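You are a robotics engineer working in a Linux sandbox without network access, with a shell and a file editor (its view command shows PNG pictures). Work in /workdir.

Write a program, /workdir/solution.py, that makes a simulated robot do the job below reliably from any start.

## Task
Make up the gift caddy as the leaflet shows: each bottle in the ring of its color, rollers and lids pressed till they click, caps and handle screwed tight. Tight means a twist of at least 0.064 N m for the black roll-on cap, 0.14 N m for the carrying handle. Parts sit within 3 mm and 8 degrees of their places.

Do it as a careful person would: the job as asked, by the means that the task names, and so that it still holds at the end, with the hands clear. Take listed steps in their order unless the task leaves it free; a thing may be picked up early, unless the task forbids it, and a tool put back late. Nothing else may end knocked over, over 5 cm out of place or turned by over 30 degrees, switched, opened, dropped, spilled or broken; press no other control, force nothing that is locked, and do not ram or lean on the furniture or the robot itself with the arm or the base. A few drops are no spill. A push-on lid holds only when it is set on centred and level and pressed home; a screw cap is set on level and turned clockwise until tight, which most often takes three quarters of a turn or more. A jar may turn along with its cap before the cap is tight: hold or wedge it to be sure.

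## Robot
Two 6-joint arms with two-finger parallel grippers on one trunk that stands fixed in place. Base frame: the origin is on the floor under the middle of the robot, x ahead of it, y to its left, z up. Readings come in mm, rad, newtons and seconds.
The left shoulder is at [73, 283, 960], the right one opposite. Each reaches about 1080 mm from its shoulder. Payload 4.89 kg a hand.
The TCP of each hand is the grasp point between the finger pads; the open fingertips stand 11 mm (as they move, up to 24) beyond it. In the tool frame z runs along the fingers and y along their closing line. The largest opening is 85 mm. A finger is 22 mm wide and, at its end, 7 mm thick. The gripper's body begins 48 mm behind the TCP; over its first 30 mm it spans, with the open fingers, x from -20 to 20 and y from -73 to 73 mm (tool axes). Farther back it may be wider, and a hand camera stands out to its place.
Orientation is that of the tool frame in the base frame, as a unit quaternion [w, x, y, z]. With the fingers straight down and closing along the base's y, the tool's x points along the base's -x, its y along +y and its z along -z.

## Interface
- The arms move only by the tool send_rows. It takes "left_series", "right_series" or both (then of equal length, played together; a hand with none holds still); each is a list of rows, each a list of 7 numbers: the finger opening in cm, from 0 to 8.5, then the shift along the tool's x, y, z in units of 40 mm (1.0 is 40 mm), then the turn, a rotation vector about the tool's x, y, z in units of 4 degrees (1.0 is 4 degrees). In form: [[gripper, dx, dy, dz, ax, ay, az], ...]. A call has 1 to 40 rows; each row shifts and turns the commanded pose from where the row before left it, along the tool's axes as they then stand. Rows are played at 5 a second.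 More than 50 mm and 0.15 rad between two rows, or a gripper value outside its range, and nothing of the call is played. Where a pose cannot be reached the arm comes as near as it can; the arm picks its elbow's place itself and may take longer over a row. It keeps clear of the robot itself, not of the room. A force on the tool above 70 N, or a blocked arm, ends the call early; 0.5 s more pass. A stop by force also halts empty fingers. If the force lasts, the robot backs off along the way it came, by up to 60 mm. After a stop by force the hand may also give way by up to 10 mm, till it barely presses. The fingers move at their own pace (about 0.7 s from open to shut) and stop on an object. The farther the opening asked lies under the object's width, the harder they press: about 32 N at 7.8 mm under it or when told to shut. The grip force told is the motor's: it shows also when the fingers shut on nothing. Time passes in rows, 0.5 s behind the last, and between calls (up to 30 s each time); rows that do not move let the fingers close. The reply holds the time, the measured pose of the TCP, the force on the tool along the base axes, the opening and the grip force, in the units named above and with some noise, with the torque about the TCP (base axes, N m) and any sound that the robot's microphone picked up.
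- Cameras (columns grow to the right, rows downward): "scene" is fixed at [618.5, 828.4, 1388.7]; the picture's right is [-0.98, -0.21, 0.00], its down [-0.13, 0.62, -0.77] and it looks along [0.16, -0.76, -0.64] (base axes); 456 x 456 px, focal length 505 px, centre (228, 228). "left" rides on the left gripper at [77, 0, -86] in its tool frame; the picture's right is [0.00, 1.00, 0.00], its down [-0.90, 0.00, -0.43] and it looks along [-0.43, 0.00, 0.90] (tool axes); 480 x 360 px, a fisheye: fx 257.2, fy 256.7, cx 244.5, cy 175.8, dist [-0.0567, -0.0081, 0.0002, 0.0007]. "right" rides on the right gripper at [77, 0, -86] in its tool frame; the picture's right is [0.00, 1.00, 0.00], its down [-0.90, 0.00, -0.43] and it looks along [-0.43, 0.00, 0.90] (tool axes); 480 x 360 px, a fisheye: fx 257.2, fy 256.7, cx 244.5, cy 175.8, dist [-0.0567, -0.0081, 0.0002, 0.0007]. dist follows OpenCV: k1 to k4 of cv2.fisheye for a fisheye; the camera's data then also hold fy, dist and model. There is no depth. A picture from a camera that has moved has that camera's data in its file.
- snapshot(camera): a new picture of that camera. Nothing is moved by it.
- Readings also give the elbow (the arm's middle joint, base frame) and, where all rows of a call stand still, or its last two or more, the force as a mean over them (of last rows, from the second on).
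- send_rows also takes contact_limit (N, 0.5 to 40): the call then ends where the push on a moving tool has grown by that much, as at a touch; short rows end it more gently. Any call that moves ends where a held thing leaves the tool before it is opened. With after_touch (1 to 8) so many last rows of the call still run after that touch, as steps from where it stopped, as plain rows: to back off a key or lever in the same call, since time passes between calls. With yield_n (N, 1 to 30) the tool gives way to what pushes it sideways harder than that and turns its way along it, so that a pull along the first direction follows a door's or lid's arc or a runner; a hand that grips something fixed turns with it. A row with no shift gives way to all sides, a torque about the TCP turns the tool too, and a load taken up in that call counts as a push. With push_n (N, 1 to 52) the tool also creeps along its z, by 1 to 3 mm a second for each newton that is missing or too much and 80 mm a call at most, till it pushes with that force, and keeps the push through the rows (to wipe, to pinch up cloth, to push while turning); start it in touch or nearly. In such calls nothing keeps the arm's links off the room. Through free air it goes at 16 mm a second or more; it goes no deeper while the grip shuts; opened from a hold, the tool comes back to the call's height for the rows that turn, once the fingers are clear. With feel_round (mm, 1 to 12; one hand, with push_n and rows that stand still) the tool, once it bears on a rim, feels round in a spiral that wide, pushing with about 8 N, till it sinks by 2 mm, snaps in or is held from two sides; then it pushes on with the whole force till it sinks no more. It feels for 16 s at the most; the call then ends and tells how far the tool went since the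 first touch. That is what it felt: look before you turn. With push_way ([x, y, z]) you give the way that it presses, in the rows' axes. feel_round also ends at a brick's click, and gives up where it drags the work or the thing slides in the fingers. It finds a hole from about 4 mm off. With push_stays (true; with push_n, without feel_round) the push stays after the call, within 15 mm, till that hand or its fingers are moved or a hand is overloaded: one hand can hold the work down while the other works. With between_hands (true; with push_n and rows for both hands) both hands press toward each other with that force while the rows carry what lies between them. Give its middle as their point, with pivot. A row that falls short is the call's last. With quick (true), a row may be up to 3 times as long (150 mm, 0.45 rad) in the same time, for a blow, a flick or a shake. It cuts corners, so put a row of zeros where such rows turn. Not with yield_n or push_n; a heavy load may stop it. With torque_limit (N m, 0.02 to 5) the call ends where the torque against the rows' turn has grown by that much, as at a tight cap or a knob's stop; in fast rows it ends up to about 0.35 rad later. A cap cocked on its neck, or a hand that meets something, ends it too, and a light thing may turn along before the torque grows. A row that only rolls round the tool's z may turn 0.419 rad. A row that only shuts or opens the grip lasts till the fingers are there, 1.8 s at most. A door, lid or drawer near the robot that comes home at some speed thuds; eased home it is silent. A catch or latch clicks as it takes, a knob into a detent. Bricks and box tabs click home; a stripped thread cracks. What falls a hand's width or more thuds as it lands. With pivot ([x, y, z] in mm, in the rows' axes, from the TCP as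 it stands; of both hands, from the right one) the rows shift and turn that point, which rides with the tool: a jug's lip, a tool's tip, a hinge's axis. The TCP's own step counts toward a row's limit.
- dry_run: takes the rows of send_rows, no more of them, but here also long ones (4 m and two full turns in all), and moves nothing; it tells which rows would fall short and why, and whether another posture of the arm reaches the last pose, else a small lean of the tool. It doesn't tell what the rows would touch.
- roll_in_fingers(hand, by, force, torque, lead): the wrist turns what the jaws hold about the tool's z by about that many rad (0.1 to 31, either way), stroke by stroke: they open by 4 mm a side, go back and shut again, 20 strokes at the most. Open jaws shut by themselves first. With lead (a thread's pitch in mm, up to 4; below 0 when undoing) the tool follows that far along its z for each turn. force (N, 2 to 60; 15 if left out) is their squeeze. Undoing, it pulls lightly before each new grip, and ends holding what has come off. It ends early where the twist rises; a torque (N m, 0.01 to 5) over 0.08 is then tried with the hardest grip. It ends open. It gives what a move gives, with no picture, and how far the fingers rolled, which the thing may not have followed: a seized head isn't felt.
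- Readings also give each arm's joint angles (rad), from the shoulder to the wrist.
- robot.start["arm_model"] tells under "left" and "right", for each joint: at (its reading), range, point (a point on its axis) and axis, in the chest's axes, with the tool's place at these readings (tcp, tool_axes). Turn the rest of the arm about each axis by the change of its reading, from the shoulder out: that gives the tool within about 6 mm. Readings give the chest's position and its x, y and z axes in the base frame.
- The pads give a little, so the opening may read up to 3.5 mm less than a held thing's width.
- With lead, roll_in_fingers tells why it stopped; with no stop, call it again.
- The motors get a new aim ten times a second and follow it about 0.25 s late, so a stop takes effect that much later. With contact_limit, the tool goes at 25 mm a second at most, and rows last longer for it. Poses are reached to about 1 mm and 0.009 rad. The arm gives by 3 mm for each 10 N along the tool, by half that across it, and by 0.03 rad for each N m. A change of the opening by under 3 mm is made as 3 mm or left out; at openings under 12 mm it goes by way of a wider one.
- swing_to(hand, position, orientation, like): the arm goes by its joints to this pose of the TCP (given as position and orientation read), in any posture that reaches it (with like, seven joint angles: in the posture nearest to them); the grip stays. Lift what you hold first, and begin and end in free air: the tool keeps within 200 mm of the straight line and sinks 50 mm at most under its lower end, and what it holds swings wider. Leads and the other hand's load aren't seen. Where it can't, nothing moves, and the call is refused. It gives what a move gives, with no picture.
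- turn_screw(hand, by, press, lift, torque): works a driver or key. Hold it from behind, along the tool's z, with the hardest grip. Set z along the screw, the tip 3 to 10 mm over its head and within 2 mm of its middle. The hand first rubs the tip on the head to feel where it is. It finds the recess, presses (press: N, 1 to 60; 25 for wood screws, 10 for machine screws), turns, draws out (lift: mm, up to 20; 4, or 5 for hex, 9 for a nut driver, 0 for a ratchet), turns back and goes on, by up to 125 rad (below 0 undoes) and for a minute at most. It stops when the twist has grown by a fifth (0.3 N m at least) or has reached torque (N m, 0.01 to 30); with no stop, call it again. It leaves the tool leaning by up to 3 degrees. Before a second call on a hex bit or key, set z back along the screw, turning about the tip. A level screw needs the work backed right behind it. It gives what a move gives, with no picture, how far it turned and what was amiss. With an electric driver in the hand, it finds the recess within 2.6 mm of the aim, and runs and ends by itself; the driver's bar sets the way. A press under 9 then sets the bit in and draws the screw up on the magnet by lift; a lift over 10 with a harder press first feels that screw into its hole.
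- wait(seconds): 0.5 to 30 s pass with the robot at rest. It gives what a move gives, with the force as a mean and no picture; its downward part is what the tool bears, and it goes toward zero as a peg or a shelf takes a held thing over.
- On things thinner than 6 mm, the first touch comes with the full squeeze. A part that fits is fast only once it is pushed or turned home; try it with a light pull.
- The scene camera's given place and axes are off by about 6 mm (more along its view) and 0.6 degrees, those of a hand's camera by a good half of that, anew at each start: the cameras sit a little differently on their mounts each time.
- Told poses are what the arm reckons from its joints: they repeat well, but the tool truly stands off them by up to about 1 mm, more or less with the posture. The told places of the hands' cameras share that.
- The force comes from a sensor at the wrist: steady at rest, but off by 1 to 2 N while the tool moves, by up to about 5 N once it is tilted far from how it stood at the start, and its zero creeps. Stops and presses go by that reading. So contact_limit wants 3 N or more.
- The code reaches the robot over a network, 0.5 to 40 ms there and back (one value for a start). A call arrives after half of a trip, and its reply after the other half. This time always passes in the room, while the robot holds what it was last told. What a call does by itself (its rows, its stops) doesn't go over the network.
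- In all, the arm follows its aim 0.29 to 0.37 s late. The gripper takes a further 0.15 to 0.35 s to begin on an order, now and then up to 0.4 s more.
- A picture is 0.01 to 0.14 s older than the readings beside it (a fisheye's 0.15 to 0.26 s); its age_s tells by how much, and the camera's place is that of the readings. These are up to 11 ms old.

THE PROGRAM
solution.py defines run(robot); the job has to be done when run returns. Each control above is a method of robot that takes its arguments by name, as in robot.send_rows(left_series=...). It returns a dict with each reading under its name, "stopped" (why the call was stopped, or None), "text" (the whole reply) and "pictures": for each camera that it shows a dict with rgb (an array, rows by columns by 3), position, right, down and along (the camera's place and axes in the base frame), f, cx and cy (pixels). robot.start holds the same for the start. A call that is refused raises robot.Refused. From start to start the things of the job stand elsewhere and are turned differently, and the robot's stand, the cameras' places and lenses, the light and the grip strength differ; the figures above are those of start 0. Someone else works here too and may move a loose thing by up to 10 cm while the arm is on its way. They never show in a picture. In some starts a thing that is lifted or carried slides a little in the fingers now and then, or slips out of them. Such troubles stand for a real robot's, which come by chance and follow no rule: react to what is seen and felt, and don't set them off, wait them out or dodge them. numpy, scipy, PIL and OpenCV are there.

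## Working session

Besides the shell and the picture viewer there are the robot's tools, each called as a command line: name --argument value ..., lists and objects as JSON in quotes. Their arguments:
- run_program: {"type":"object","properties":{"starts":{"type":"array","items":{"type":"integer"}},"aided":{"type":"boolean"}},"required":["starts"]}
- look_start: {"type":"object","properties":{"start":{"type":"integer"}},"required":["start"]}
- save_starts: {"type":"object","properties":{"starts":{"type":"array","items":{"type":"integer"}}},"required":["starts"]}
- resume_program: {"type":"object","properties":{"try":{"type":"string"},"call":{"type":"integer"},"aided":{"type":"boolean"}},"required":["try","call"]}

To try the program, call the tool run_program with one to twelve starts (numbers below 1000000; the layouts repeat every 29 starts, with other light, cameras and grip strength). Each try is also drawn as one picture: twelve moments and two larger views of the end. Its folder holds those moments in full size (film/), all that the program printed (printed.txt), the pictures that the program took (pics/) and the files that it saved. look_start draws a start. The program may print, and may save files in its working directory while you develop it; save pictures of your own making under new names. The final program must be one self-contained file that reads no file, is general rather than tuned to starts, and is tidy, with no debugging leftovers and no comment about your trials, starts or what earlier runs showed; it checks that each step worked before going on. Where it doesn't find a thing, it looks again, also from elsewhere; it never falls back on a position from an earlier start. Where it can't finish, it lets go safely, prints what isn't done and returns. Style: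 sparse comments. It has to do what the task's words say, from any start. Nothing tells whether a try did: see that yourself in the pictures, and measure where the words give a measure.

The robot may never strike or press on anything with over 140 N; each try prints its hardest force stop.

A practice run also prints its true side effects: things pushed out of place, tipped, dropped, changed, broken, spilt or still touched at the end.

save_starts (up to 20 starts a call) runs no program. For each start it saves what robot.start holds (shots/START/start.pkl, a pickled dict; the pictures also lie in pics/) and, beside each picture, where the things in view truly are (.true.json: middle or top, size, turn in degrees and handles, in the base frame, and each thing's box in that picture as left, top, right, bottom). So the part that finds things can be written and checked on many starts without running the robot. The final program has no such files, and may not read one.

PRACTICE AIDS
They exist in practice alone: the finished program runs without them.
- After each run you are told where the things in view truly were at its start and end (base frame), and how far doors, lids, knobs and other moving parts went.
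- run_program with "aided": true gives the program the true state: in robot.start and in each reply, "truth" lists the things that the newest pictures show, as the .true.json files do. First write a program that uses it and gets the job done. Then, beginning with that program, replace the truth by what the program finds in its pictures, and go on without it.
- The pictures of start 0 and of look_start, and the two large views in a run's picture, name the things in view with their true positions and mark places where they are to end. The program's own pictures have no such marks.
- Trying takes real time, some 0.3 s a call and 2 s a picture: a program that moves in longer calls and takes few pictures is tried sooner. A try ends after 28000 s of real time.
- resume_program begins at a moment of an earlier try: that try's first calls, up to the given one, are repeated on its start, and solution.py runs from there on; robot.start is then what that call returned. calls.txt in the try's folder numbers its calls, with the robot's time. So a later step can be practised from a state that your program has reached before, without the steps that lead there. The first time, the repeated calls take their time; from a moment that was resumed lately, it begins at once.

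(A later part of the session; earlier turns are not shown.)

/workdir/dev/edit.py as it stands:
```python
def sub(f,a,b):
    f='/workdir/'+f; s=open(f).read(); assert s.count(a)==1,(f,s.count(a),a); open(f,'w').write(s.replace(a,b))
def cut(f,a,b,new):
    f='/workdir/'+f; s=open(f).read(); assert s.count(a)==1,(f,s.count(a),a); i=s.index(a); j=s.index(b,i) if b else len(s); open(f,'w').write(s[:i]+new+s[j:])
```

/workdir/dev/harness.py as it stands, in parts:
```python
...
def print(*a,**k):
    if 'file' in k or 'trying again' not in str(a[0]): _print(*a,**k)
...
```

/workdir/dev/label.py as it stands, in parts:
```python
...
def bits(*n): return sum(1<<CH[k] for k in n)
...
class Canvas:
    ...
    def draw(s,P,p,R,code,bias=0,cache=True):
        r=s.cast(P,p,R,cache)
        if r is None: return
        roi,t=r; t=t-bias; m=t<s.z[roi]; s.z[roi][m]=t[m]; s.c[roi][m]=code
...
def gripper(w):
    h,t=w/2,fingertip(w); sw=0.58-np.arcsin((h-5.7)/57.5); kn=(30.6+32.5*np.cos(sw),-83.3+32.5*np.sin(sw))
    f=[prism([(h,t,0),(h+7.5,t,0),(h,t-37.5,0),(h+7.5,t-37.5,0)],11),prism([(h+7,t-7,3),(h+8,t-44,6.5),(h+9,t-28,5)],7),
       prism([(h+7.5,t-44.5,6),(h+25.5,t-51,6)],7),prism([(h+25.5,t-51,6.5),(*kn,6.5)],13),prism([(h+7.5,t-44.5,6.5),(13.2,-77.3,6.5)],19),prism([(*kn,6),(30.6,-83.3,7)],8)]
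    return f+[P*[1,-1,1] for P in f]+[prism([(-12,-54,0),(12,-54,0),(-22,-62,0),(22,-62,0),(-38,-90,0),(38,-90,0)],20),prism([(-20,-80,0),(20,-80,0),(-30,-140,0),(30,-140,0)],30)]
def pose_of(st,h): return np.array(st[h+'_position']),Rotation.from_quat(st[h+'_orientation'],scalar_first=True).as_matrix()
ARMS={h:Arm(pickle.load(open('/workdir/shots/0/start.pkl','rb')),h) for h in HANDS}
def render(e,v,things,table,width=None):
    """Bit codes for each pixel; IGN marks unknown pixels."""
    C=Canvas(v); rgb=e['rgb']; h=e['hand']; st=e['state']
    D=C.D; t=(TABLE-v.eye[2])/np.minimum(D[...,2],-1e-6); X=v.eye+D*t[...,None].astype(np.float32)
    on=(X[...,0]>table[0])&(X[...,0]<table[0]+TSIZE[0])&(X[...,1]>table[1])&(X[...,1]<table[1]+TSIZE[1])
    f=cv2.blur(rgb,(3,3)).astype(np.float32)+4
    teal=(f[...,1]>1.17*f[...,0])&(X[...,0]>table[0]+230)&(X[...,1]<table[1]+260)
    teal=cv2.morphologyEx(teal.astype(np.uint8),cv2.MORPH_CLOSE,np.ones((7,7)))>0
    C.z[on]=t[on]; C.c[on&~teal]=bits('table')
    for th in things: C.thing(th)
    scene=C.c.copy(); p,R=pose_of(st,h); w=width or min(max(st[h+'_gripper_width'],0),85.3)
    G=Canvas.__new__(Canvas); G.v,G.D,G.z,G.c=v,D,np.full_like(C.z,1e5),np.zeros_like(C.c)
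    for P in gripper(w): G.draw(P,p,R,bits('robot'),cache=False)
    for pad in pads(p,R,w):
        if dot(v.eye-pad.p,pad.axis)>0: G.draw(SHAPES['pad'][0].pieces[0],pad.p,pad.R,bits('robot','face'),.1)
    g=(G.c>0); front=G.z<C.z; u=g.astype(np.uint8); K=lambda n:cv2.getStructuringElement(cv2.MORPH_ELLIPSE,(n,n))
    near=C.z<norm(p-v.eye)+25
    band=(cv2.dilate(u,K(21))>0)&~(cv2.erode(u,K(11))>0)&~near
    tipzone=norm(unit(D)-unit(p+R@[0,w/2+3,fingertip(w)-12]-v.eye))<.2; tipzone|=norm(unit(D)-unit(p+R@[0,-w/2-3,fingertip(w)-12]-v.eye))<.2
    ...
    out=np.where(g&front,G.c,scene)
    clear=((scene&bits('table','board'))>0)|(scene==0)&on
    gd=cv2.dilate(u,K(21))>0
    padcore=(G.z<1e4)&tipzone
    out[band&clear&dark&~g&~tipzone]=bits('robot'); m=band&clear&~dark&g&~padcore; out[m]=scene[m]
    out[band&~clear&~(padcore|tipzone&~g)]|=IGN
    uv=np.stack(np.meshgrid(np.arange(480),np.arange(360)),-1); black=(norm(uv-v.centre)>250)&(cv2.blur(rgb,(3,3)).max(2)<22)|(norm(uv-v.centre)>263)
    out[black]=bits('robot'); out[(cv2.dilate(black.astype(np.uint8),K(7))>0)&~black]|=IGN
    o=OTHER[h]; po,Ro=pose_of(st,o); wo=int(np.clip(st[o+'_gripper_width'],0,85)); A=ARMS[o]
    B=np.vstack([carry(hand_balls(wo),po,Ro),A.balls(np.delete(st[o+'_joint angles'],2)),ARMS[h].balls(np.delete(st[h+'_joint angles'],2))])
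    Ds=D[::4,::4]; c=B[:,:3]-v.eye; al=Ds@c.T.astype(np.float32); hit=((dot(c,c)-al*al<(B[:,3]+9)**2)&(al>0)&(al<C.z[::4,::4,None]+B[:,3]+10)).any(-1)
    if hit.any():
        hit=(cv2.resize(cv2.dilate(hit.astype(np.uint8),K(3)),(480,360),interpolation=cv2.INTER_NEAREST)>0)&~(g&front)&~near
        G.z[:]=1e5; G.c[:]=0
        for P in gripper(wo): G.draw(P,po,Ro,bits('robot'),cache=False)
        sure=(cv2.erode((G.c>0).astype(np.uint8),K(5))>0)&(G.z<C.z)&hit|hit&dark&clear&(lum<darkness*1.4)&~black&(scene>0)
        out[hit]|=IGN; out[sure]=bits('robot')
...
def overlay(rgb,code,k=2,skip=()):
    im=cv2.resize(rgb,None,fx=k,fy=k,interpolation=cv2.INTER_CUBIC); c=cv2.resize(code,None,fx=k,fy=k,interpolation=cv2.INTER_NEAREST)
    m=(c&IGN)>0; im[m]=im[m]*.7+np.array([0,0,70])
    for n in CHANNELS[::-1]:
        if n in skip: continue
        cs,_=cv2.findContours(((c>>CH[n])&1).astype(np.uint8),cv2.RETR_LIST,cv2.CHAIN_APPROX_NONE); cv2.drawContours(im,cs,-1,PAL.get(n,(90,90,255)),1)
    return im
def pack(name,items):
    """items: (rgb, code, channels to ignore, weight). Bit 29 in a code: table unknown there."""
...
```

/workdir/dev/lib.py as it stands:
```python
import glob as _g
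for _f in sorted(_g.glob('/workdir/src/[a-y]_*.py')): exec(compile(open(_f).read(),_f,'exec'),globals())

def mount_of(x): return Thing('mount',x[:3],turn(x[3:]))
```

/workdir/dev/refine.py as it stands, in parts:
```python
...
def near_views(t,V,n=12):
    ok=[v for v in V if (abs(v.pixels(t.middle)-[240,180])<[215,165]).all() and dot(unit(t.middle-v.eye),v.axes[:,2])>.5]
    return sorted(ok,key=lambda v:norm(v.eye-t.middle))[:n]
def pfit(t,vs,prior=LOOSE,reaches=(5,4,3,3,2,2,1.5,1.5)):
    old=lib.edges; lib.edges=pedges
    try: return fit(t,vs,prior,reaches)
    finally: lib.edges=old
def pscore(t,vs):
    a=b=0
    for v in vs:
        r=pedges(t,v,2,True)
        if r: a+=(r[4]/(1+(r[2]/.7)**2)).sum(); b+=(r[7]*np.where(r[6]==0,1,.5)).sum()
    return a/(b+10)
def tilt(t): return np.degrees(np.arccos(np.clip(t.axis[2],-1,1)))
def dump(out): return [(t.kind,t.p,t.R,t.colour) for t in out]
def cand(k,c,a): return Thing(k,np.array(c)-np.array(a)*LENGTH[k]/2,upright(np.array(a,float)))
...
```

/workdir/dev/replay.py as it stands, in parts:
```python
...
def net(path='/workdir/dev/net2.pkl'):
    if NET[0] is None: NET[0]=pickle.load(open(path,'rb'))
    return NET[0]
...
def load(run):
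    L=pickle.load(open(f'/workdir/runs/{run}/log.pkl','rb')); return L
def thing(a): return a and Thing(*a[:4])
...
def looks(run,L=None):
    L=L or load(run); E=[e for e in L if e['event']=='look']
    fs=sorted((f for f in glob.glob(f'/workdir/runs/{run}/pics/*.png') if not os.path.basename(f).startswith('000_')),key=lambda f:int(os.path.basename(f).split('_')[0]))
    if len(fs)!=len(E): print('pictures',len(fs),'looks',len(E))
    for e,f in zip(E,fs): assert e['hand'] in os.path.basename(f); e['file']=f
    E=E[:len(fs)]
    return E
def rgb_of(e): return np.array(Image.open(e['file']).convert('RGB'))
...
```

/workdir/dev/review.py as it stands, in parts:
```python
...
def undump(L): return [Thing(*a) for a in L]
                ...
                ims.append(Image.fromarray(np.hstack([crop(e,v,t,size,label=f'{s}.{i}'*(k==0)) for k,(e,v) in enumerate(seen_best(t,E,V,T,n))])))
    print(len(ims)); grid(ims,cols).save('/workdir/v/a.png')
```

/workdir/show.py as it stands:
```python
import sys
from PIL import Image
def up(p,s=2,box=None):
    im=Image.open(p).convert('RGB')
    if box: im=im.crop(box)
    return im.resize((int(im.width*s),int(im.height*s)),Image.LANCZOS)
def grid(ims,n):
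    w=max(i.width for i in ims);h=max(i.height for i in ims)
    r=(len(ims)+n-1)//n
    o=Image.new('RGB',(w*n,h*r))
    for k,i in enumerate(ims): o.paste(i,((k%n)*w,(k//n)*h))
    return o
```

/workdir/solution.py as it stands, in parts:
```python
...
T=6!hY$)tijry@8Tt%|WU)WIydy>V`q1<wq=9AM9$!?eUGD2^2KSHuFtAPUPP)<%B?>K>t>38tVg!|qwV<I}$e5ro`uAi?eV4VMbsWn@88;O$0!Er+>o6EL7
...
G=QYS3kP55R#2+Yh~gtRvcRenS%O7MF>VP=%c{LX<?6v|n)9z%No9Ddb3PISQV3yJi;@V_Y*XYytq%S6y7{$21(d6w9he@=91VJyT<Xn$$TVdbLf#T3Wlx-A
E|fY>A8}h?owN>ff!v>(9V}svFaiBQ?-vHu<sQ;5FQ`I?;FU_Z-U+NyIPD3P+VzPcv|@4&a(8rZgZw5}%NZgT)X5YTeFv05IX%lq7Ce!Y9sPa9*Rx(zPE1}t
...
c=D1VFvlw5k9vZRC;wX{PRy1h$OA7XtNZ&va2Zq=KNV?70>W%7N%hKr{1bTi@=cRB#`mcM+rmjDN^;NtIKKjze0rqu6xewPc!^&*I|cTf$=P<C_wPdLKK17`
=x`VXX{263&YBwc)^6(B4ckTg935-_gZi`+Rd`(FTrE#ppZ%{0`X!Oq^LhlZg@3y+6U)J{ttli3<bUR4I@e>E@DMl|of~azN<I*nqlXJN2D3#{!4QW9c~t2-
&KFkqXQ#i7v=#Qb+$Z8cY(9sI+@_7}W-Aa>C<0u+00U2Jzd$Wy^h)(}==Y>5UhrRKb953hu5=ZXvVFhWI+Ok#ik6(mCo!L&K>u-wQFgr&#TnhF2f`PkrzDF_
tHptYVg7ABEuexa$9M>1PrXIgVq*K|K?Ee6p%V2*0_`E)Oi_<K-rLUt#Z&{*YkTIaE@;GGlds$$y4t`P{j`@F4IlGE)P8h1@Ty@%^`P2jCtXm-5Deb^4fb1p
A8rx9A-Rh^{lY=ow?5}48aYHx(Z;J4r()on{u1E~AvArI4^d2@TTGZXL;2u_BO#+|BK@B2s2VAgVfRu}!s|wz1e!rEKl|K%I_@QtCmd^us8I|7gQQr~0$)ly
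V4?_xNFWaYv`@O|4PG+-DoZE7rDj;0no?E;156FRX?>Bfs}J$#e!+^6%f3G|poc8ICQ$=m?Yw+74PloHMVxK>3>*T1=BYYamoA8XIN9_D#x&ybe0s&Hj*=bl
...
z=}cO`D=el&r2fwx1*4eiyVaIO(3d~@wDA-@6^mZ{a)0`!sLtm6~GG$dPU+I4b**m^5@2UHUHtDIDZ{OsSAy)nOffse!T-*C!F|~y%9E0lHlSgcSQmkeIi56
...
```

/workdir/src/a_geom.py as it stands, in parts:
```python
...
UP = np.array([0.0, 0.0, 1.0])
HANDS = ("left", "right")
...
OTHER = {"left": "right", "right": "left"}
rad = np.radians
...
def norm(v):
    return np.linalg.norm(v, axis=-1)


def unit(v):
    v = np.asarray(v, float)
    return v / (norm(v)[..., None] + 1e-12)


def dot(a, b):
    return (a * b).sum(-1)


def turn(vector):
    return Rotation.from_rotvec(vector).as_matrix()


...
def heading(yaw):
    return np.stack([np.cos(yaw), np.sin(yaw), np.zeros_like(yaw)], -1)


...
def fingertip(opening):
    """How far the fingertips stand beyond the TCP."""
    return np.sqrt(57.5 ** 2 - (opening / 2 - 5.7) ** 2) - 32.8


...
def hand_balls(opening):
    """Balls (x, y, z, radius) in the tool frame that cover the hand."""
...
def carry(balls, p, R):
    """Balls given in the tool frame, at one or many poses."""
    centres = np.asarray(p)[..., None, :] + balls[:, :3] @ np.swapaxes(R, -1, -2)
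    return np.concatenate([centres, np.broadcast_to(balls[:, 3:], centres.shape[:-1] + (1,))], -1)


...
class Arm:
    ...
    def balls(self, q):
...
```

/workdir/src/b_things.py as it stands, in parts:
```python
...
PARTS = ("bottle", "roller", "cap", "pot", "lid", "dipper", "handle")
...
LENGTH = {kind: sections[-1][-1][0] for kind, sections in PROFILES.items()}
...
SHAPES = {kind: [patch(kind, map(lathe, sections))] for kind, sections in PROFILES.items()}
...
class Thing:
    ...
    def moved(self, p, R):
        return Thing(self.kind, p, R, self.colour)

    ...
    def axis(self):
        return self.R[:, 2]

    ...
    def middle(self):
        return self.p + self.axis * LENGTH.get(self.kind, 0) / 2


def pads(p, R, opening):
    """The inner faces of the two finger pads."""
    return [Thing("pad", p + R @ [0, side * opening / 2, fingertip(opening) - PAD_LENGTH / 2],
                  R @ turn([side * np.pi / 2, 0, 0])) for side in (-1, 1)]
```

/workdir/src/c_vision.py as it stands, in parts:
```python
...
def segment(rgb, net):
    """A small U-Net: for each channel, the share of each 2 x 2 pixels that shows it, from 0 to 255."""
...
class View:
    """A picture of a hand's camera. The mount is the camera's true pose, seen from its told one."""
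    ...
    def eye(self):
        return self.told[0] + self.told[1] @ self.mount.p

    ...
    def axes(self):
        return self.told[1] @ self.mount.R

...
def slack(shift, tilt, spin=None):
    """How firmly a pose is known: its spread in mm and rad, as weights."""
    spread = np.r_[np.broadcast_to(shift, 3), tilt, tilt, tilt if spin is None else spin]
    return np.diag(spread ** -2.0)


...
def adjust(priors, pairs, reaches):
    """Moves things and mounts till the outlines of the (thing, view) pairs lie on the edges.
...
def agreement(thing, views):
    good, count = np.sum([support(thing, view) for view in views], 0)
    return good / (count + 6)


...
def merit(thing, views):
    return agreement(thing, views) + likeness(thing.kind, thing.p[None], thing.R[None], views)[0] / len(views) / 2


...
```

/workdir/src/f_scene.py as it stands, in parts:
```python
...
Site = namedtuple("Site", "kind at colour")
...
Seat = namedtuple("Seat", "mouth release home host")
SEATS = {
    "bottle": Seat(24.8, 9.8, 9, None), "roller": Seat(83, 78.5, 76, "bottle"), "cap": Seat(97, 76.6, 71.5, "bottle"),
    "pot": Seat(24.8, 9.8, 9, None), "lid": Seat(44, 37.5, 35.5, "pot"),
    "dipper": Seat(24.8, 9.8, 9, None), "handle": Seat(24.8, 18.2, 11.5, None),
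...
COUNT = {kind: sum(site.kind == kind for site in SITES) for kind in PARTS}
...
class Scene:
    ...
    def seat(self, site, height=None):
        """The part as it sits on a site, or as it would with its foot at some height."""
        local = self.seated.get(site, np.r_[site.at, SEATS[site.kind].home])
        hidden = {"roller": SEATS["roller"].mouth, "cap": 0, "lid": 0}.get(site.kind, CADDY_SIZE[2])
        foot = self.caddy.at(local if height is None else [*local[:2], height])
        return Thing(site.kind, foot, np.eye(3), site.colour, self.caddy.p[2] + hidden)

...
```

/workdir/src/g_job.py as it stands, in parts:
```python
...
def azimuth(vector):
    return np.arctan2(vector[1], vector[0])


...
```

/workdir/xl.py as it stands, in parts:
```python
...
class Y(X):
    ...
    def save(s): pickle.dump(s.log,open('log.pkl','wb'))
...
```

```bash
cd /workdir/dev && export OPENBLAS_NUM_THREADS=1 && python - <<'E'
from replay import *
import collections
L=load('024_start90'); E=looks('024_start90',L)
print(collections.Counter(e['tag'] for e in E))
e=[e for e in E if e['tag']=='pick' and e['model']['loads'][e['hand']][0]=='roller'][0]
for t in e['truth']:
    if 'roller' in t['name'] or 'caddy' in t['name']: print(t)
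h=e['hand']; from label import pose_of
p,R=pose_of(e['state'],h); ld=thing(e['model']['loads'][h]); print(ld.moved(p+R@ld.p,R@ld.R).middle, R@ld.axis)
print([len(e['truth'] or []) for e in E][::5])
e=[e for e in E if e['tag']=='pick' and e['model']['loads'][e['hand']][0]=='handle'][0]
print([t['name'] for t in e['truth']])
E
cat mk1.py; cat train.py; cat refine.py
```

```text
Counter({'insert': 150, 'fetch': 77, 'regain_caddy': 30, 'screw': 26, 'pick': 24, 'survey': 18})
{'name': 'caddy block', 'centre': [775.0, 54.0, 752.0], 'size': [230.0, 156.0, 25.0], 'yaw': 39.0, 'tilt': 0, 'foot_top_z': [740.0, 765.0]}
{'name': 'ball roller', 'centre': [765.0, 312.0, 758.0], 'size': [16.0, 16.0, 22.0], 'yaw': -70.0, 'tilt': 90, 'foot_top_z': [749.0, 767.0]}
{'name': 'ball roller', 'centre': [727.0, 317.0, 758.0], 'size': [16.0, 16.0, 22.0], 'yaw': -106.0, 'tilt': 90, 'foot_top_z': [749.0, 767.0]}
{'name': 'ball roller', 'centre': [765.0, 401.0, 758.0], 'size': [16.0, 16.0, 22.0], 'yaw': -74.0, 'tilt': 90, 'foot_top_z': [749.0, 767.0]}
{'name': 'ball roller', 'centre': [733.0, 241.0, 806.0], 'size': [16.0, 16.0, 22.0], 'yaw': -90.0, 'tilt': 0, 'foot_top_z': [794.0, 817.0]}
[732.36779166 240.25971329 805.00243101] [0.06103555 0.13302291 0.98923181]
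[16, 16, 16, 16, 16, 16, 16, 16, 16, 16, 16, 16, 16, 16, 16, 16, 16, 16, 16, 16, 16, 16, 16, 16, 16, 16, 16, 16, 16, 16, 16, 16, 16, 16, 16, 16, 16, 16, 16, 16, 16, 16, 16, 16, 16, 16, 16, 16, 16, 16, 16, 16, 16, 16, 16, 16, 16, 16, 16, 16, 16, 16, 16, 16, 16]
['caddy block', 'lavender roll-on bottle', 'tea tree roll-on bottle', 'rose roll-on bottle', 'citrus roll-on bottle', 'honey balm pot', 'honey balm pot', 'honey balm pot', 'small honey dipper', 'ball roller', 'black roll-on cap', 'ball roller', 'black roll-on cap', 'ball roller', 'black roll-on cap', 'ball roller']
from review import *
for s in range(58+int(sys.argv[1]),86,2):
    E,V,F,T=load_fit(s); pack(f'/workdir/ds/a/{s}',[(e['rgb'],render(e,v,T,F['table']),(),1) for e,v in zip(E,V)])
import os; os.environ['OPENBLAS_NUM_THREADS']='1'
import sys,time,pickle,glob,numpy as np,cv2
cv2.setNumThreads(1)
from concurrent.futures import ThreadPoolExecutor
f32=np.float32; NC=19; W=(24,32,40,40,32); CROP=160; IGN=1<<30
def init(rng):
    def L(k,i,o,g=1.): return [(rng.standard_normal((k*k*i,o))*g*np.sqrt(2/(k*k*i))).astype(f32),np.zeros(o,f32)]
    P=[];c=3
    for n,w in enumerate(W): P+=[L(3 if n==0 else 1,4*c,w,.8),L(3,w,w,.4)]; c=w
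    for w in W[-2::-1]: P+=[L(1,c,w,.4),L(3,w,w,.4)]; c=w
    P.append(L(1,c,NC,.2)); P[-1][1][:]=-3; return P
def cols(x):
    n,h,w,c=x.shape; p=np.zeros((n*(h+2)*(w+2)+2*(w+2)+2,c),f32); p[:n*(h+2)*(w+2)].reshape(n,h+2,w+2,c)[:,1:-1,1:-1]=x
    return np.ascontiguousarray(np.lib.stride_tricks.as_strided(p,(len(p)-2,3*c),p.strides))
def conv3(x,Wt):
    n,h,w,c=x.shape; X=cols(x); m=n*(h+2)*(w+2); Wt=Wt.reshape(3,3*c,-1); y=X[:m]@Wt[0]; y+=X[w+2:m+w+2]@Wt[1]; y+=X[2*(w+2):]@Wt[2]
    return y.reshape(n,h+2,w+2,-1)[:,:h,:w],X
class Tape:
    def __init__(s,P): s.P=P; s.i=0; s.st=[]; s.G=[None]*len(P)
    def layer(s,x):
        Wt,b=s.P[s.i]; s.i+=1
        if len(Wt)==x.shape[-1]: s.st.append(x); return (x.reshape(-1,len(Wt))@Wt+b).reshape(*x.shape[:3],-1)
        y,X=conv3(x,Wt); s.st.append(X); return y+b
    def back(s,g,need=True):
        s.i-=1; Wt,b=s.P[s.i]; X=s.st.pop(); n,h,w,o=g.shape; g2=g.reshape(-1,o); gb=np.ones(len(g2),f32)@g2
        if X.ndim==4: s.G[s.i]=[X.reshape(-1,len(Wt)).T@g2,gb]; return (g2@Wt.T).reshape(n,h,w,-1)
        gp=np.zeros((n,h+2,w+2,o),f32); gp[:,:h,:w]=g; gp=gp.reshape(-1,o); m=len(gp)
        s.G[s.i]=[np.vstack([X[k*(w+2):k*(w+2)+m].T@gp for k in range(3)]),gb]
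        if need: return conv3(g,np.ascontiguousarray(Wt.reshape(3,3,-1,o)[::-1,::-1].transpose(0,1,3,2)))[0]
    def refine(s,x):
        x=np.maximum(x,0); y=np.maximum(s.layer(x),0); s.st.append((x>0,y>0)); return x+y
    def rback(s,g):
        a,b=s.st.pop(); return (g+s.back(g*b))*a
def s2d(x): n,h,w,c=x.shape; return x.reshape(n,h//2,2,w//2,2,c).transpose(0,1,3,2,4,5).reshape(n,h//2,w//2,4*c)
def d2s(x): n,h,w,c=x.shape; return x.reshape(n,h,w,2,2,c//4).transpose(0,1,3,2,4,5).reshape(n,2*h,2*w,c//4)
CW=np.array([3,8,4,2,2,4,4,.4,1,2,.5,.5,.4,2,4,2,2,2,2],f32)
def grads(P,x,y,w):
    T=Tape(P); lv=[]
    for _ in W: x=T.refine(T.layer(s2d(x))); lv.append(x)
    for sk in lv[-2::-1]:
        u=T.layer(x); n,h,ww,c=u.shape; x=T.refine((sk.reshape(n,h,2,ww,2,c)+u[:,:,None,:,None]).reshape(sk.shape))
    z=T.layer(x); p=1/(1+np.exp(-np.clip(z,-20,20))); e=p-y; g=e*w; loss=(g*e).reshape(-1,NC).sum(0); g*=CW/(g.size/NC)
    g=T.back(g); sk=[]
    for _ in W[1:]:
        g=T.rback(g); sk.append(g); g=T.back(g[:,::2,::2]+g[:,1::2,::2]+g[:,::2,1::2]+g[:,1::2,1::2])
    for k in range(len(W)-1,-1,-1):
        g=T.back(T.rback(g),k>0)
        if k: g=d2s(g)+sk[k-1]
    return T.G,loss,(y*w).reshape(-1,NC).sum(0)
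class Data:
    def __init__(s,dirs):
        s.items=[]; s.w=[]
        for d in dirs:
            d,_,wt=d.partition(':')
            for f in sorted(glob.glob(d+'/*.pkl')):
                meta=pickle.load(open(f,'rb')); s.items+=[(f[:-4]+'.npy',i,m) for i,m in enumerate(meta)]; s.w+=[float(wt or 1)*m.get('w',1) for m in meta]
        s.cum=np.cumsum(s.w)/sum(s.w); print(len(s.items),'pictures',flush=True)
    def sample(s,rng):
        f,i,m=s.items[np.searchsorted(s.cum,rng.random())]; a=np.array(np.load(f,mmap_mode='r')[i])
        sp=m['spots']
        c=sp[rng.integers(len(sp))]+rng.uniform(-55,55,2) if len(sp) and rng.random()<.8 else rng.uniform([40,40],[440,320])
        k=np.exp(rng.uniform(-.2,.3)); an=rng.normal(0,.15) if rng.random()<.7 else rng.uniform(-3.2,3.2); fl=rng.choice([-1,1])
        A=np.array([[np.cos(an)*fl,-np.sin(an)],[np.sin(an)*fl,np.cos(an)]])/k; c=np.clip(c,[55,55],[425,305]); M=np.c_[A,c-A@[CROP/2,CROP/2]]
        x=cv2.warpAffine(np.ascontiguousarray(a[...,:3]),M,(CROP,CROP),flags=cv2.WARP_INVERSE_MAP|(cv2.INTER_CUBIC if rng.random()<.7 else cv2.INTER_LINEAR),borderValue=(0,0,0)).astype(f32)/255
        code=cv2.warpAffine(np.ascontiguousarray(a[...,3]),M,(CROP,CROP),flags=cv2.WARP_INVERSE_MAP|cv2.INTER_NEAREST,borderValue=255)
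        if rng.random()<.3: x=cv2.GaussianBlur(x,(0,0),rng.uniform(.4,1.))
        g=x.mean(2,keepdims=True); x=np.clip(g+(x-g)*f32(rng.uniform(.8,1.2)),0,1)**f32(np.exp(rng.normal(0,.12)))
        x=x*(np.exp(rng.normal(0,.04,3)+rng.normal(0,.16))).astype(f32)+rng.standard_normal(x.shape,f32)*f32(rng.uniform(0,.015))
        Y=m['y'];Wt=m['wt']; q=[code[a::2,b::2] for a in(0,1) for b in(0,1)]
        y=Y[q[0]]+Y[q[1]]+Y[q[2]]+Y[q[3]]; w=np.minimum(Wt[q[0]],Wt[q[3]])
        return np.clip(x,0,1)*f32(255/64)-2,y*f32(.25),w.astype(f32)
def ns(G):
    X=G/(np.linalg.norm(G)+1e-12); t=X.shape[0]>X.shape[1]; X=X.T if t else X
    for _ in range(5): A=X@X.T; X=3.4445*X+(-4.775*A+2.0315*A@A)@X
    return X.T if t else X
if __name__=='__main__':
    out,secs,lr,start=sys.argv[1],float(sys.argv[2]),float(sys.argv[3]),sys.argv[4]; D=Data(sys.argv[5:]); seed=int(time.time())
    P=init(np.random.default_rng(0)) if start=='-' else pickle.load(open(start,'rb')); rngs=[np.random.default_rng([seed,k]) for k in range(2)]
    M=[[np.zeros_like(a) for a in l] for l in P]; V=[[np.zeros_like(a) for a in l] for l in P]; pool=ThreadPoolExecutor(2); t0=time.time(); it=0; acc=np.zeros((2,NC)); nxt=0
    def work(k):
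        tot=None
        for _ in range(3):
            r=grads(P,*map(np.stack,zip(*[D.sample(rngs[k]) for _ in range(2)])))
            tot=r if tot is None else ([[a+b for a,b in zip(u,v)] for u,v in zip(tot[0],r[0])],tot[1]+r[1],tot[2]+r[2])
        return tot
    while (f:=(time.time()-t0)/secs)<1:
        R=list(pool.map(work,(0,1))); it+=1; a=lr*min(it/40,1,(1-f)*1.5+.01)
        G=[[u+v for u,v in zip(x,y)] for x,y in zip(R[0][0],R[1][0])]; nrm=np.sqrt(sum((g**2).sum() for l in G for g in l)); avg=nrm if it==1 else .98*avg+.02*min(nrm,2*avg); sc=f32(min(1,1.5*avg/nrm))
        for i,l in enumerate(P):
            for j in(0,1):
                g=G[i][j]*sc; M[i][j]+=.08*(g-M[i][j])
                if j==0 and i<len(P)-1: l[0]*=f32(1-a*.03); l[0]-=f32(a)*ns(.92*M[i][0]+.08*g).astype(f32)
                else: V[i][j]+=.01*(g*g-V[i][j]); l[j]-=f32(a*.3)*M[i][j]/(np.sqrt(V[i][j]/(1-.99**it))+1e-9)
        acc+=np.array([R[0][1]+R[1][1],R[0][2]+R[1][2]])
        if f>nxt: nxt+=.1; print(it,'%.2f'%f,' '.join('%.0f'%v for v in 1000*acc[0]/(acc[1]+1)),flush=True); acc[:]=0; pickle.dump(P,open(out,'wb'))
    print(it,' '.join('%.0f'%v for v in 1000*acc[0]/(acc[1]+1))); pickle.dump(P,open(out,'wb'))
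from review import *
import lib
def pedges(thing,view,reach,raw=False):
    steps=np.arange(-reach-1,reach+1.01,.5); rows=[]
    for k,part in enumerate(SHAPES[thing.kind]):
        if part.channel=='colour' and thing.kind=='bottle' or k and thing.kind=='roller': continue
        P,N=outline(thing,part,view.eye) if shows(part,thing.p,thing.R,view.eye) else ((),())
        if not len(P): continue
        px=norm(P-view.eye)*PIXEL; uv=view.pixels(P[:,None]+(N*px[:,None])[:,None]*steps[:,None]).astype(np.float32)
        I=cv2.remap(view.img,uv,None,cv2.INTER_CUBIC,borderMode=cv2.BORDER_REPLICATE); g=norm(I[:,2:]-I[:,:-2]); c=steps[1:-1]
        pk=(g[:,1:-1]>=g[:,2:])&(g[:,1:-1]>g[:,:-2]); sc=pk*g[:,1:-1]*np.exp(-.5*(c[1:-1]/reach)**2); j=sc.argmax(1)+1; i=np.arange(len(P))
        den=g[i,j-1]-2*g[i,j]+g[i,j+1]; miss=c[j]+.25*np.clip((g[i,j-1]-g[i,j+1])/np.minimum(den,-1e-6),-1,1)
        u=np.rint(view.pixels(P)).astype(int); ins=(u[:,0]>3)&(u[:,0]<476)&(u[:,1]>3)&(u[:,1]<356); u=np.clip(u,0,[479,359])
        vis=ins&(view.depth[u[:,1],u[:,0]]>norm(P-view.eye)-2.2*RADIUS.get(thing.kind,10)-3)&~view.robot[u[:,1],u[:,0]]
        rows.append((P,N,miss,px,pk.any(1)*vis*np.clip(g[i,j]/.12,0,1)**2*(1 if k==0 else .5),np.zeros(len(P),bool))+((np.full(len(P),k),vis) if raw else ()))
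    if raw: return [np.concatenate(a) for a in zip(*rows)] if rows else None
    return Edges(*map(np.concatenate,zip(*rows))) if rows else None
def attach(E,V,T):
    for e,v in zip(E,V):
        v.img=np.sqrt(cv2.GaussianBlur(e['rgb'].astype(np.float32),(0,0),.5)/255+.01)*1.5
        C=Canvas(v)
        for t in T:
            for P in SHAPES[t.kind][0].pieces: C.draw(P,t.p,t.R,1)
        v.depth=C.z.copy(); C.c[:]=0; st=e['state']; h=e['hand']; p,R=pose_of(st,h)
        for P in gripper(min(max(st[h+'_gripper_width'],0),85.3)): C.draw(P,p,R,2,cache=False)
        v.robot=cv2.dilate((C.c==2).astype(np.uint8),np.ones((13,13)))>0
def near_views(t,V,n=12):
    ok=[v for v in V if (abs(v.pixels(t.middle)-[240,180])<[215,165]).all() and dot(unit(t.middle-v.eye),v.axes[:,2])>.5]
    return sorted(ok,key=lambda v:norm(v.eye-t.middle))[:n]
def pfit(t,vs,prior=LOOSE,reaches=(5,4,3,3,2,2,1.5,1.5)):
    old=lib.edges; lib.edges=pedges
    try: return fit(t,vs,prior,reaches)
    finally: lib.edges=old
def pscore(t,vs):
    a=b=0
    for v in vs:
        r=pedges(t,v,2,True)
        if r: a+=(r[4]/(1+(r[2]/.7)**2)).sum(); b+=(r[7]*np.where(r[6]==0,1,.5)).sum()
    return a/(b+10)
def tilt(t): return np.degrees(np.arccos(np.clip(t.axis[2],-1,1)))
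def dump(out): return [(t.kind,t.p,t.R,t.colour) for t in out]
def cand(k,c,a): return Thing(k,np.array(c)-np.array(a)*LENGTH[k]/2,upright(np.array(a,float)))
if __name__=='__main__':
  for s in map(int,sys.argv[1:]):
    E,V,F,T=load_fit(s); attach(E,V,[t for t,i in zip(T,F['src']) if i>0 or t.kind!='cap']); txt=[]
    for i,(t,src) in enumerate(zip(T,F['src'])):
        if t.kind not in PARTS: continue
        vs=near_views(t,V); m=t.middle
        if t.kind=='cap' and src<0:
            C=[t]+[cand('cap',[*m[:2],z],UP) for z in(755.5,765.5)]+[cand('cap',[*m[:2],753],heading(np.float64(h))) for h in np.arange(12)*np.pi/6]
            t=max((pfit(u,vs,slack((8,8,3),.15),(7,6,5,4,3,2,2,1.5)) for u in C),key=lambda u:pscore(u,vs)); T[i]=pfit(t,vs)
            if tilt(T[i])<6: T[i]=pfit(cand('cap',T[i].middle,UP),vs,slack(5,1e-4))
        elif src<0:
            pfit(t,vs,slack(3,.1))
            if tilt(t)<3.5: T[i]=pfit(cand(t.kind,t.middle,UP),vs,slack(5,1e-4))
        else:
            pfit(t,vs,slack(.1,.001 if tilt(t)<2 else .02))
        t=T[i]; sc=pscore(t,vs)
        if src<0 or sc<.3: txt.append(f'{t.kind}{i} z{t.middle[2]:.1f} t{tilt(t):.0f} s{sc:.2f}')
    print(s,'; '.join(txt),flush=True); F['things']=dump(T); pickle.dump(F,open(f'fits/{s}.pkl','wb'))
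```

```bash
cd /workdir/dev && export OPENBLAS_NUM_THREADS=1 && python - <<'E'
from edit import *
sub('dev/label.py','def render(e,v,things,table,width=None):','def render(e,v,things,table,width=None,own=None,far=None):')
sub('dev/label.py','p,R=pose_of(st,h); w=width','p,R=own or pose_of(st,h); w=width')
cut('dev/label.py',"    o=OTHER[h]; po,Ro","TSIZE=",'''    o=OTHER[h]; po,Ro=far or pose_of(st,o); wo=float(np.clip(st[o+'_gripper_width'],0,85)); A=ARMS[o]; hb=hand_balls(int(wo))
    B=np.vstack([carry(hb[hb[:,2]<fingertip(wo)-48],po,Ro),A.balls(np.delete(st[o+'_joint angles'],2)),ARMS[h].balls(np.delete(st[h+'_joint angles'],2))])
    Ds=D[::4,::4]; c=B[:,:3]-v.eye; al=Ds@c.T.astype(np.float32); hit=((dot(c,c)-al*al<(B[:,3]+np.where(B[:,3]>12,9,2))**2)&(al>0)&(al<C.z[::4,::4,None]+B[:,3]+4)).any(-1)
    G.z[:]=1e5; G.c[:]=0
    for P in gripper(wo): G.draw(P,po,Ro,bits('robot'),cache=False)
    for pad in pads(po,Ro,wo):
        if dot(v.eye-pad.p,pad.axis)>0: G.draw(SHAPES['pad'][0].pieces[0],pad.p,pad.R,bits('robot','face'),.1)
    go=(G.c>0)&(G.z<C.z)&~(g&front)&~black; out[go]=G.c[go]
    if hit.any():
        hit=(cv2.resize(cv2.dilate(hit.astype(np.uint8),K(3)),(480,360),interpolation=cv2.INTER_NEAREST)>0)&~(g&front)&~(near&~go)
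        sure=(cv2.erode(go.astype(np.uint8),K(5))>0)&hit|hit&dark&clear&(lum<darkness*1.4)&~black&(scene>0)
        out[hit]|=IGN; out[sure]=bits('robot')
    return out
''')
sub('src/f_scene.py','"roller": Seat(83, 78.5, 76, "bottle")','"roller": Seat(83, 78.5, 75.3, "bottle")')
sub('src/f_scene.py','"lid": Seat(44, 37.5, 35.5, "pot")','"lid": Seat(44, 37.5, 35.2, "pot")')
E
cat > mk2.py <<'E'
# labels for the pictures of aided runs
from refine import *
import replay,copy,time
from replay import load,looks,thing,rgb_of,net
NAMES={'bottle':'bottle','pot':'pot','dipper':'dipper','roller':'roller','cap':'cap','lid':'lid','handle':'handle'}
COL={'lavender':'lavender','tea':'green','rose':'rose','citrus':'citrus'}
def axis_at(t,az): return heading(np.float64(az))*np.sin(rad(t))+UP*np.cos(rad(t))
def to_frame(v,p,R):
    u=copy.copy(v); u.told=((v.told[0]-p)@R,R.T@v.told[1]); return u
def from_frame(t,p,R): return t.moved(p+R@t.p,R@t.R)
def ang(a,b): return np.degrees(np.arccos(np.clip(a@b,-1,1)))
def label_run(run,most=190,verbose=True):
    L=load(run); E=looks(run,L); lay=int(run.split('start')[1])%29; sv=[e for e in L if e['event']=='survey']
    if not sv: return []
    M0=sv[0]['model']; F=pickle.load(open(f'/workdir/dev/fits/{58+lay}.pkl','rb')) if lay<28 else None
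    clean=undump(F['things']) if F else []
    table=F['table'] if F else (round((M0['bounds']['p'][1,0]-M0['bounds']['half'][1,0]-593)/50)*50+593,round((M0['bounds']['p'][2,1]+M0['bounds']['half'][2,1]+643)/50)*50-643)
    grasp=0
    for e in L:
        grasp+=e['event']=='pick'; e['grasp']=grasp
    keep=[]
    for e in E:
        if e['tag']=='survey': e['model']=M0
        e['sig']=np.r_[e['position'],100*np.array(e['along']),e['state'][OTHER[e['hand']]+'_position']]
        if all(o['grasp']!=e['grasp'] or norm(o['sig']-e['sig'])>6 for o in keep): keep.append(e)
    rng=np.random.default_rng(0)
    def worth(e):
        ld=[a[0] for a in e['model']['loads'].values() if a]
        return rng.random()+.6*bool(ld)+.5*any(k in('roller','handle','dipper') for k in ld)+.2*(e['tag']=='survey')+.3*(e['tag']=='screw')
    ids=sorted(np.argsort([-worth(e) for e in keep])[:most]); E=[keep[i] for i in ids]
    V=[]; clusters=[]; caddy=thing(M0['caddy'])
    fixed=[t for t in clean if t.kind not in PARTS and t.kind!='caddy'] or [*map(thing,M0['boards']),thing(M0['leaflet'])]
    for e in E:
        e['rgb']=rgb_of(e); v=View(e,Thing('mount',*M0['mounts'][e['hand']]),segment(e['rgb'],net())); V.append(v); m=e['model']; st=e['state']
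        v.img=(np.sqrt(cv2.GaussianBlur(e['rgb'].astype(np.float32),(0,0),.5)/255+.01)*1.5).astype(np.float16)
        e['tool']={h:pose_of(st,h) for h in HANDS}; items=[]; c=thing(m['caddy'])
        tc=[t for t in e['truth'] if 'caddy' in t['name']]; e['bad']=False
        def fits(c): return norm(c.p[:2]-tc[0]['centre'][:2])<2.2 and abs((np.degrees(azimuth(c.R[:,0]))-tc[0]['yaw']+180)%360-180)<1.3
        if not tc or fits(c): caddy=c if tc else caddy
        elif not fits(caddy): caddy=Thing('caddy',[*tc[0]['centre'][:2],740],turn(UP*rad(tc[0]['yaw'])))
        e['caddy']=caddy=caddy.moved([*caddy.p[:2],740],caddy.R)
        loads={h:from_frame(thing(a),*e['tool'][h]) for h,a in m['loads'].items() if a and st[h+'_grasp_force']>8}
        sc=Scene(0); sc.caddy=caddy; sc.seated={Site(*k):x for k,x in m['seated'].items()}
        model=[(t,h) for h,t in loads.items()]+[(thing(a),None) for a in m['loose']]+[(sc.seat(k),None) for k in sc.seated]
        for t in e['truth']:
            k=t['name'].split()[-1]
            if k not in PARTS: continue
            it=dict(kind=k,c=np.array(t['centre']),tilt=t['tilt'],yaw=t['yaw'],colour=COL.get(t['name'].split()[0]) if k=='bottle' else None,hand=None,guess=None,true=True)
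            near=[x for x in model if x[0].kind==k and norm(x[0].middle-it['c'])<(14+LENGTH[k]/4 if x[1] else 9)]
            if near: x=min(near,key=lambda x:norm(x[0].middle-it['c'])); model.remove(x); it['guess'],it['hand']=x
            items.append(it)
        for t,h in model:
            if sum(i['kind']==t.kind for i in items)<COUNT[t.kind]:
                items.append(dict(kind=t.kind,c=t.middle,tilt=tilt(t),yaw=None,colour=t.colour if t.kind=='bottle' else None,hand=h,guess=t,true=False,cut=len(e['truth'])>=16 and t.kind in('cap','lid','handle')))
        for it in items:
            p,R=it['frame']=e['tool'][it['hand']] if it['hand'] else (np.zeros(3),np.eye(3)); it['lc']=(it['c']-p)@R; it['e']=e; it['v']=v
            for C in clusters:
                a=C[0]
                if a['kind']==it['kind'] and a['hand']==it['hand'] and norm(np.mean([x['lc'] for x in C[-5:]],0)-it['lc'])<(2.6 if it['hand'] else 1.5) and (a['e']['grasp']==e['grasp'] if it['hand'] else abs(a['tilt']-it['tilt'])<4 and (it['tilt']<5 or it['tilt']>175 or not(a['true'] and it['true']) or abs((a['yaw']-it['yaw']+180)%360-180)<5)):
                    C.append(it); break
            else: clusters.append([it])
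        e['items']=items
    def compose(e):
        return [e['caddy'],*fixed,*[it['thing'] for it in e['items'] if it.get('thing')]]
    # first poses
    for C in clusters:
        a=([x for x in C if x['true']] or C)[0]; k=a['kind']; T=[x for x in C if x['true']] or C; c=np.mean([x['lc'] for x in T],0); R=a['frame'][1]
        same=[t for t in clean if t.kind==k and not a['hand'] and norm(t.middle-c)<(1.6 if a['true'] else 5) and (abs(tilt(t)-a['tilt'])<7 or not a['true'])]
        if same and a['true'] and 80<a['tilt']<100 and abs(np.sin(azimuth(same[0].axis)-rad(a['yaw'])))<.97: same=[]
        if same: opts=[same[0].moved(same[0].p,same[0].R)]
        elif not a['true']: opts=[cand(k,c,a['guess'].axis@R)]
        elif a['tilt']<1.5 and not a['hand'] or a['tilt']>178.5: opts=[cand(k,c,axis_at(180*(a['tilt']>90),0)@R)]
        else:
            A=[axis_at(a['tilt'],z)@R for z in (rad(a['yaw'])+np.array([1,-1])*np.pi/2 if abs(a['tilt']-90)<3 else np.arange(72)*np.pi/36)]
            miss=[np.sqrt(np.mean([(ang(x['frame'][1]@u,UP)-x['tilt'])**2 for x in T]))+(a['hand'] is not None)*(max(abs(u[1])-.03,0)*20*(abs(a['guess'].axis@R[:,1])<.1)+.03*ang(u,a['guess'].axis@R)) for u in A]
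            opts=[]
            for i in np.argsort(miss):
                if miss[i]<min(miss)+2.5 and all(ang(A[i],o.axis)>14 for o in opts): opts.append(cand(k,c,A[i]))
        if a['hand'] and abs(opts[0].axis[1])<.1:
            for o in opts: o.p[1]-=o.middle[1]
        C[0]['opts']=opts; C[0]['clean']=bool(same); C[0]['c0']=c
        for x in C: x['thing']=from_frame(opts[0],*x['frame']); x['thing'].colour=x['colour']
    # cameras, by what stands still
    for e,v in zip(E,V):
        still=[t for t in [e['caddy'],*fixed,*[it['thing'] for it in e['items'] if not it['hand'] and it['kind'] in('pot','lid','cap','bottle')]] if t.kind!='leaflet' and dot(unit(t.middle-v.eye),v.axes[:,2])>.4]
        old=v.eye,v.axes; m0=v.mount; v.mount=m0.moved(m0.p,m0.R); still=[t.moved(t.p,t.R) for t in still]
        adjust({v.mount:slack(.5,.002),**{t:slack((.4,.4,.05),1e-4,.004) for t in still}},[(t,v) for t in still],(4,3,2))
        dR=v.axes@old[1].T; p,R=e['tool'][e['hand']]; e['tool'][e['hand']]=(v.eye+dR@(p-old[0]),dR@R); e['shift']=v.eye-old[0]
        for it in e['items']:
            if it['hand']: it['frame']=e['tool'][it['hand']]
        e['things']={id(t):t for t in still}
    def occlude(e,v):
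        C=Canvas(v)
        for t in compose(e):
            for P in SHAPES[t.kind][0].pieces: C.draw(P,t.p,t.R,1)
        v.depth=C.z.astype(np.float16); C.c[:]=0
        for h in HANDS:
            for P in gripper(min(max(e['state'][h+'_gripper_width'],0),85.3)): C.draw(P,*e['tool'][h],2,cache=False)
        v.robot=cv2.dilate((C.c==2).astype(np.uint8),np.ones((5,5)))>0
    for e,v in zip(E,V): occlude(e,v)
    class W:
        def __init__(s,v): s.__dict__=dict(v.__dict__); s.img=v.img.astype(np.float32); s.depth=v.depth.astype(np.float32)
    WV=type('WV',(W,View),{})
    for C in clusters:
        a=C[0]; k=a['kind']; true=any(x['true'] for x in C)
        vs=[WV(u) for u in near_views(a['opts'][0],[to_frame(x['v'],*x['frame']) for x in C if not a['hand'] or x['e']['hand']==a['hand']],8)]
        if a['hand']: vs=vs[:4]
        best=a['opts'][0]; a['score']=None
        if vs:
            level=not a['hand'] and (abs(best.axis[2])>.9999 or abs(best.axis[2])<.02)
            prior=slack((.9,.3,.9) if a['hand'] else .15 if a['clean'] else .3 if true else 1,(1e-3 if level else .006 if a['clean'] else .012 if LENGTH[k]>60 else .03),.03 if level else None)/4*len(vs)
            opts=[pfit(o,vs,prior*(1 if len(a['opts'])==1 else np.r_[1,1,1,.3,.3,.3]),(4,3,2,2,1.5)) for o in a['opts'][:10]]
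            best=max(opts,key=lambda o:pscore(o,vs)+(len(opts)>1)*.5*merit(o,vs)+.03*(o is opts[0])); a['score']=pscore(best,vs); a['agree']=agreement(best,vs)
        a['best']=best
        for x in C:
            t=x['thing']=from_frame(best,*x['frame']); t.colour=x['colour']; x['cluster']=a
            if x['hand'] and x['hand']!=x['e']['hand'] and near_views(t,[x['v']]): pfit(t,[WV(x['v'])],slack(.5,.004),(3,2,2,1.5)); x['moved']=t.middle-from_frame(best,*x['frame']).middle
    out=[]
    for e,v in zip(E,V):
        off=set()
        for it in e['items']:
            t=it['thing']; a=it['cluster']
            if not it['true']:
                if not it['cut']:
                    C=Canvas(v); [C.draw(P,t.p,t.R,1) for P in SHAPES[t.kind][0].pieces]; n=((C.c>0)&(C.z<v.depth+1)&~v.robot).sum()
                    if n>400: it['thing']=None; off.add(t.kind)
                elif not a['clean'] and a['score'] is not None and a['score']<.12 and a['agree']<.3: off.add(t.kind); e['bad']=bool(it['hand'])
        off|={k for k in('cap','lid','handle') if len(e['truth'])>=16 and sum(i['kind']==k for i in e['items'])<COUNT[k]}
        h=e['hand']; o=OTHER[h]; far=e['tool'][o]; mv=[it['moved'] for it in e['items'] if 'moved' in it]
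        code=render(e,v,compose(e),table,own=e['tool'][h],far=(far[0]+sum(mv),far[1]))
        e['code']=code; e['off']=tuple(off); v.img=v.depth=v.robot=v.maps=None
        if not e['bad']: out.append(e)
    if verbose: print(run,len(out),'pictures; shift rms',np.std([e['shift'] for e in E],0).round(2),'off',sum(bool(e['off']) for e in out),'held',' '.join('%s%.2f'%(C[0]['kind'][0],C[0]['score'] or 0) for C in clusters if C[0]['hand']),flush=True)
    for e,v in zip(E,V): e['view']=v
    return out
def weight(e):
    ld=[a[0] for a in e['model']['loads'].values() if a]; return 1+.5*bool(ld)+.7*any(k in('roller','handle') for k in ld)
if __name__=='__main__':
    if os.environ.get('NET'): net(os.environ['NET'])
    for run in sys.argv[2:]:
        t=time.time(); out=label_run(run)
        if out:
            pack(f'/workdir/ds/{sys.argv[1]}/{run}',[(e['rgb'],e['code'],e['off'],weight(e)) for e in out])
            pickle.dump([dict(file=e['file'],tag=e['tag'],hand=e['hand'],view=(e['view'].told,e['view'].mount.p,e['view'].mount.R),tool=e['tool'],caddy=dump([e['caddy']])[0],things=[(*dump([i['thing']])[0],i['hand'],i['true']) for i in e['items'] if i['thing']]) for e in out],open(f'/workdir/ds/{sys.argv[1]}/{run}.info','wb'))
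        print('%.0fs'%(time.time()-t),flush=True)
E
cat > showds.py <<'E'
# python showds.py dir/run cond n cols
from label import *
from show import grid
f='/workdir/ds/'+sys.argv[1]; A=np.load(f+'.npy',mmap_mode='r'); meta=pickle.load(open(f+'.pkl','rb')); info=pickle.load(open(f+'.info','rb'))
cond=eval('lambda tag,own,far,kinds:'+sys.argv[2]); ims=[]
I=[i for i,x in enumerate(info) if cond(x['tag'],[t[0] for t in x['things'] if t[4]==x['hand']],[t[0] for t in x['things'] if t[4]==OTHER[x['hand']]],None)]
n=int(sys.argv[3]); I=[I[int(k)] for k in np.linspace(0,len(I)-1,min(n,len(I)))]
for i in I:
    a=np.array(A[i]); m=meta[i]; lut=(m['y'].astype(np.int64)<<np.arange(NC)).sum(1)|np.where(m['wt'].max(1)==0,IGN,0)
    im=overlay(np.ascontiguousarray(a[...,:3]),lut[a[...,3]].astype(np.int32),2,skip=('table',))
    im=im[90:570,240:720] if len(sys.argv)<6 else im
    im=np.ascontiguousarray(im); cv2.putText(im,str(i),(2,14),0,.5,(255,255,255),1); ims.append(Image.fromarray(im))
grid(ims,int(sys.argv[4])).save('/workdir/v/a.png')
E
timeout 560 python mk2.py b 024_start90
```

```text
024_start90 190 pictures; shift rms [0.2  0.3  0.37] off 1 held b0.41 b0.53 b0.53 b0.36 b0.50 r0.45 r0.51 r0.41 r0.31 r0.29 r0.40 c0.46 c0.57 c0.57 c0.62 p0.63 p0.68 p0.57 l0.61 l0.60 l0.56 d0.50 h0.38 h0.50
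65s/workdir/dev/mk2.py:96: RuntimeWarning: overflow encountered in cast
  v.depth=C.z.astype(np.float16); C.c[:]=0
```

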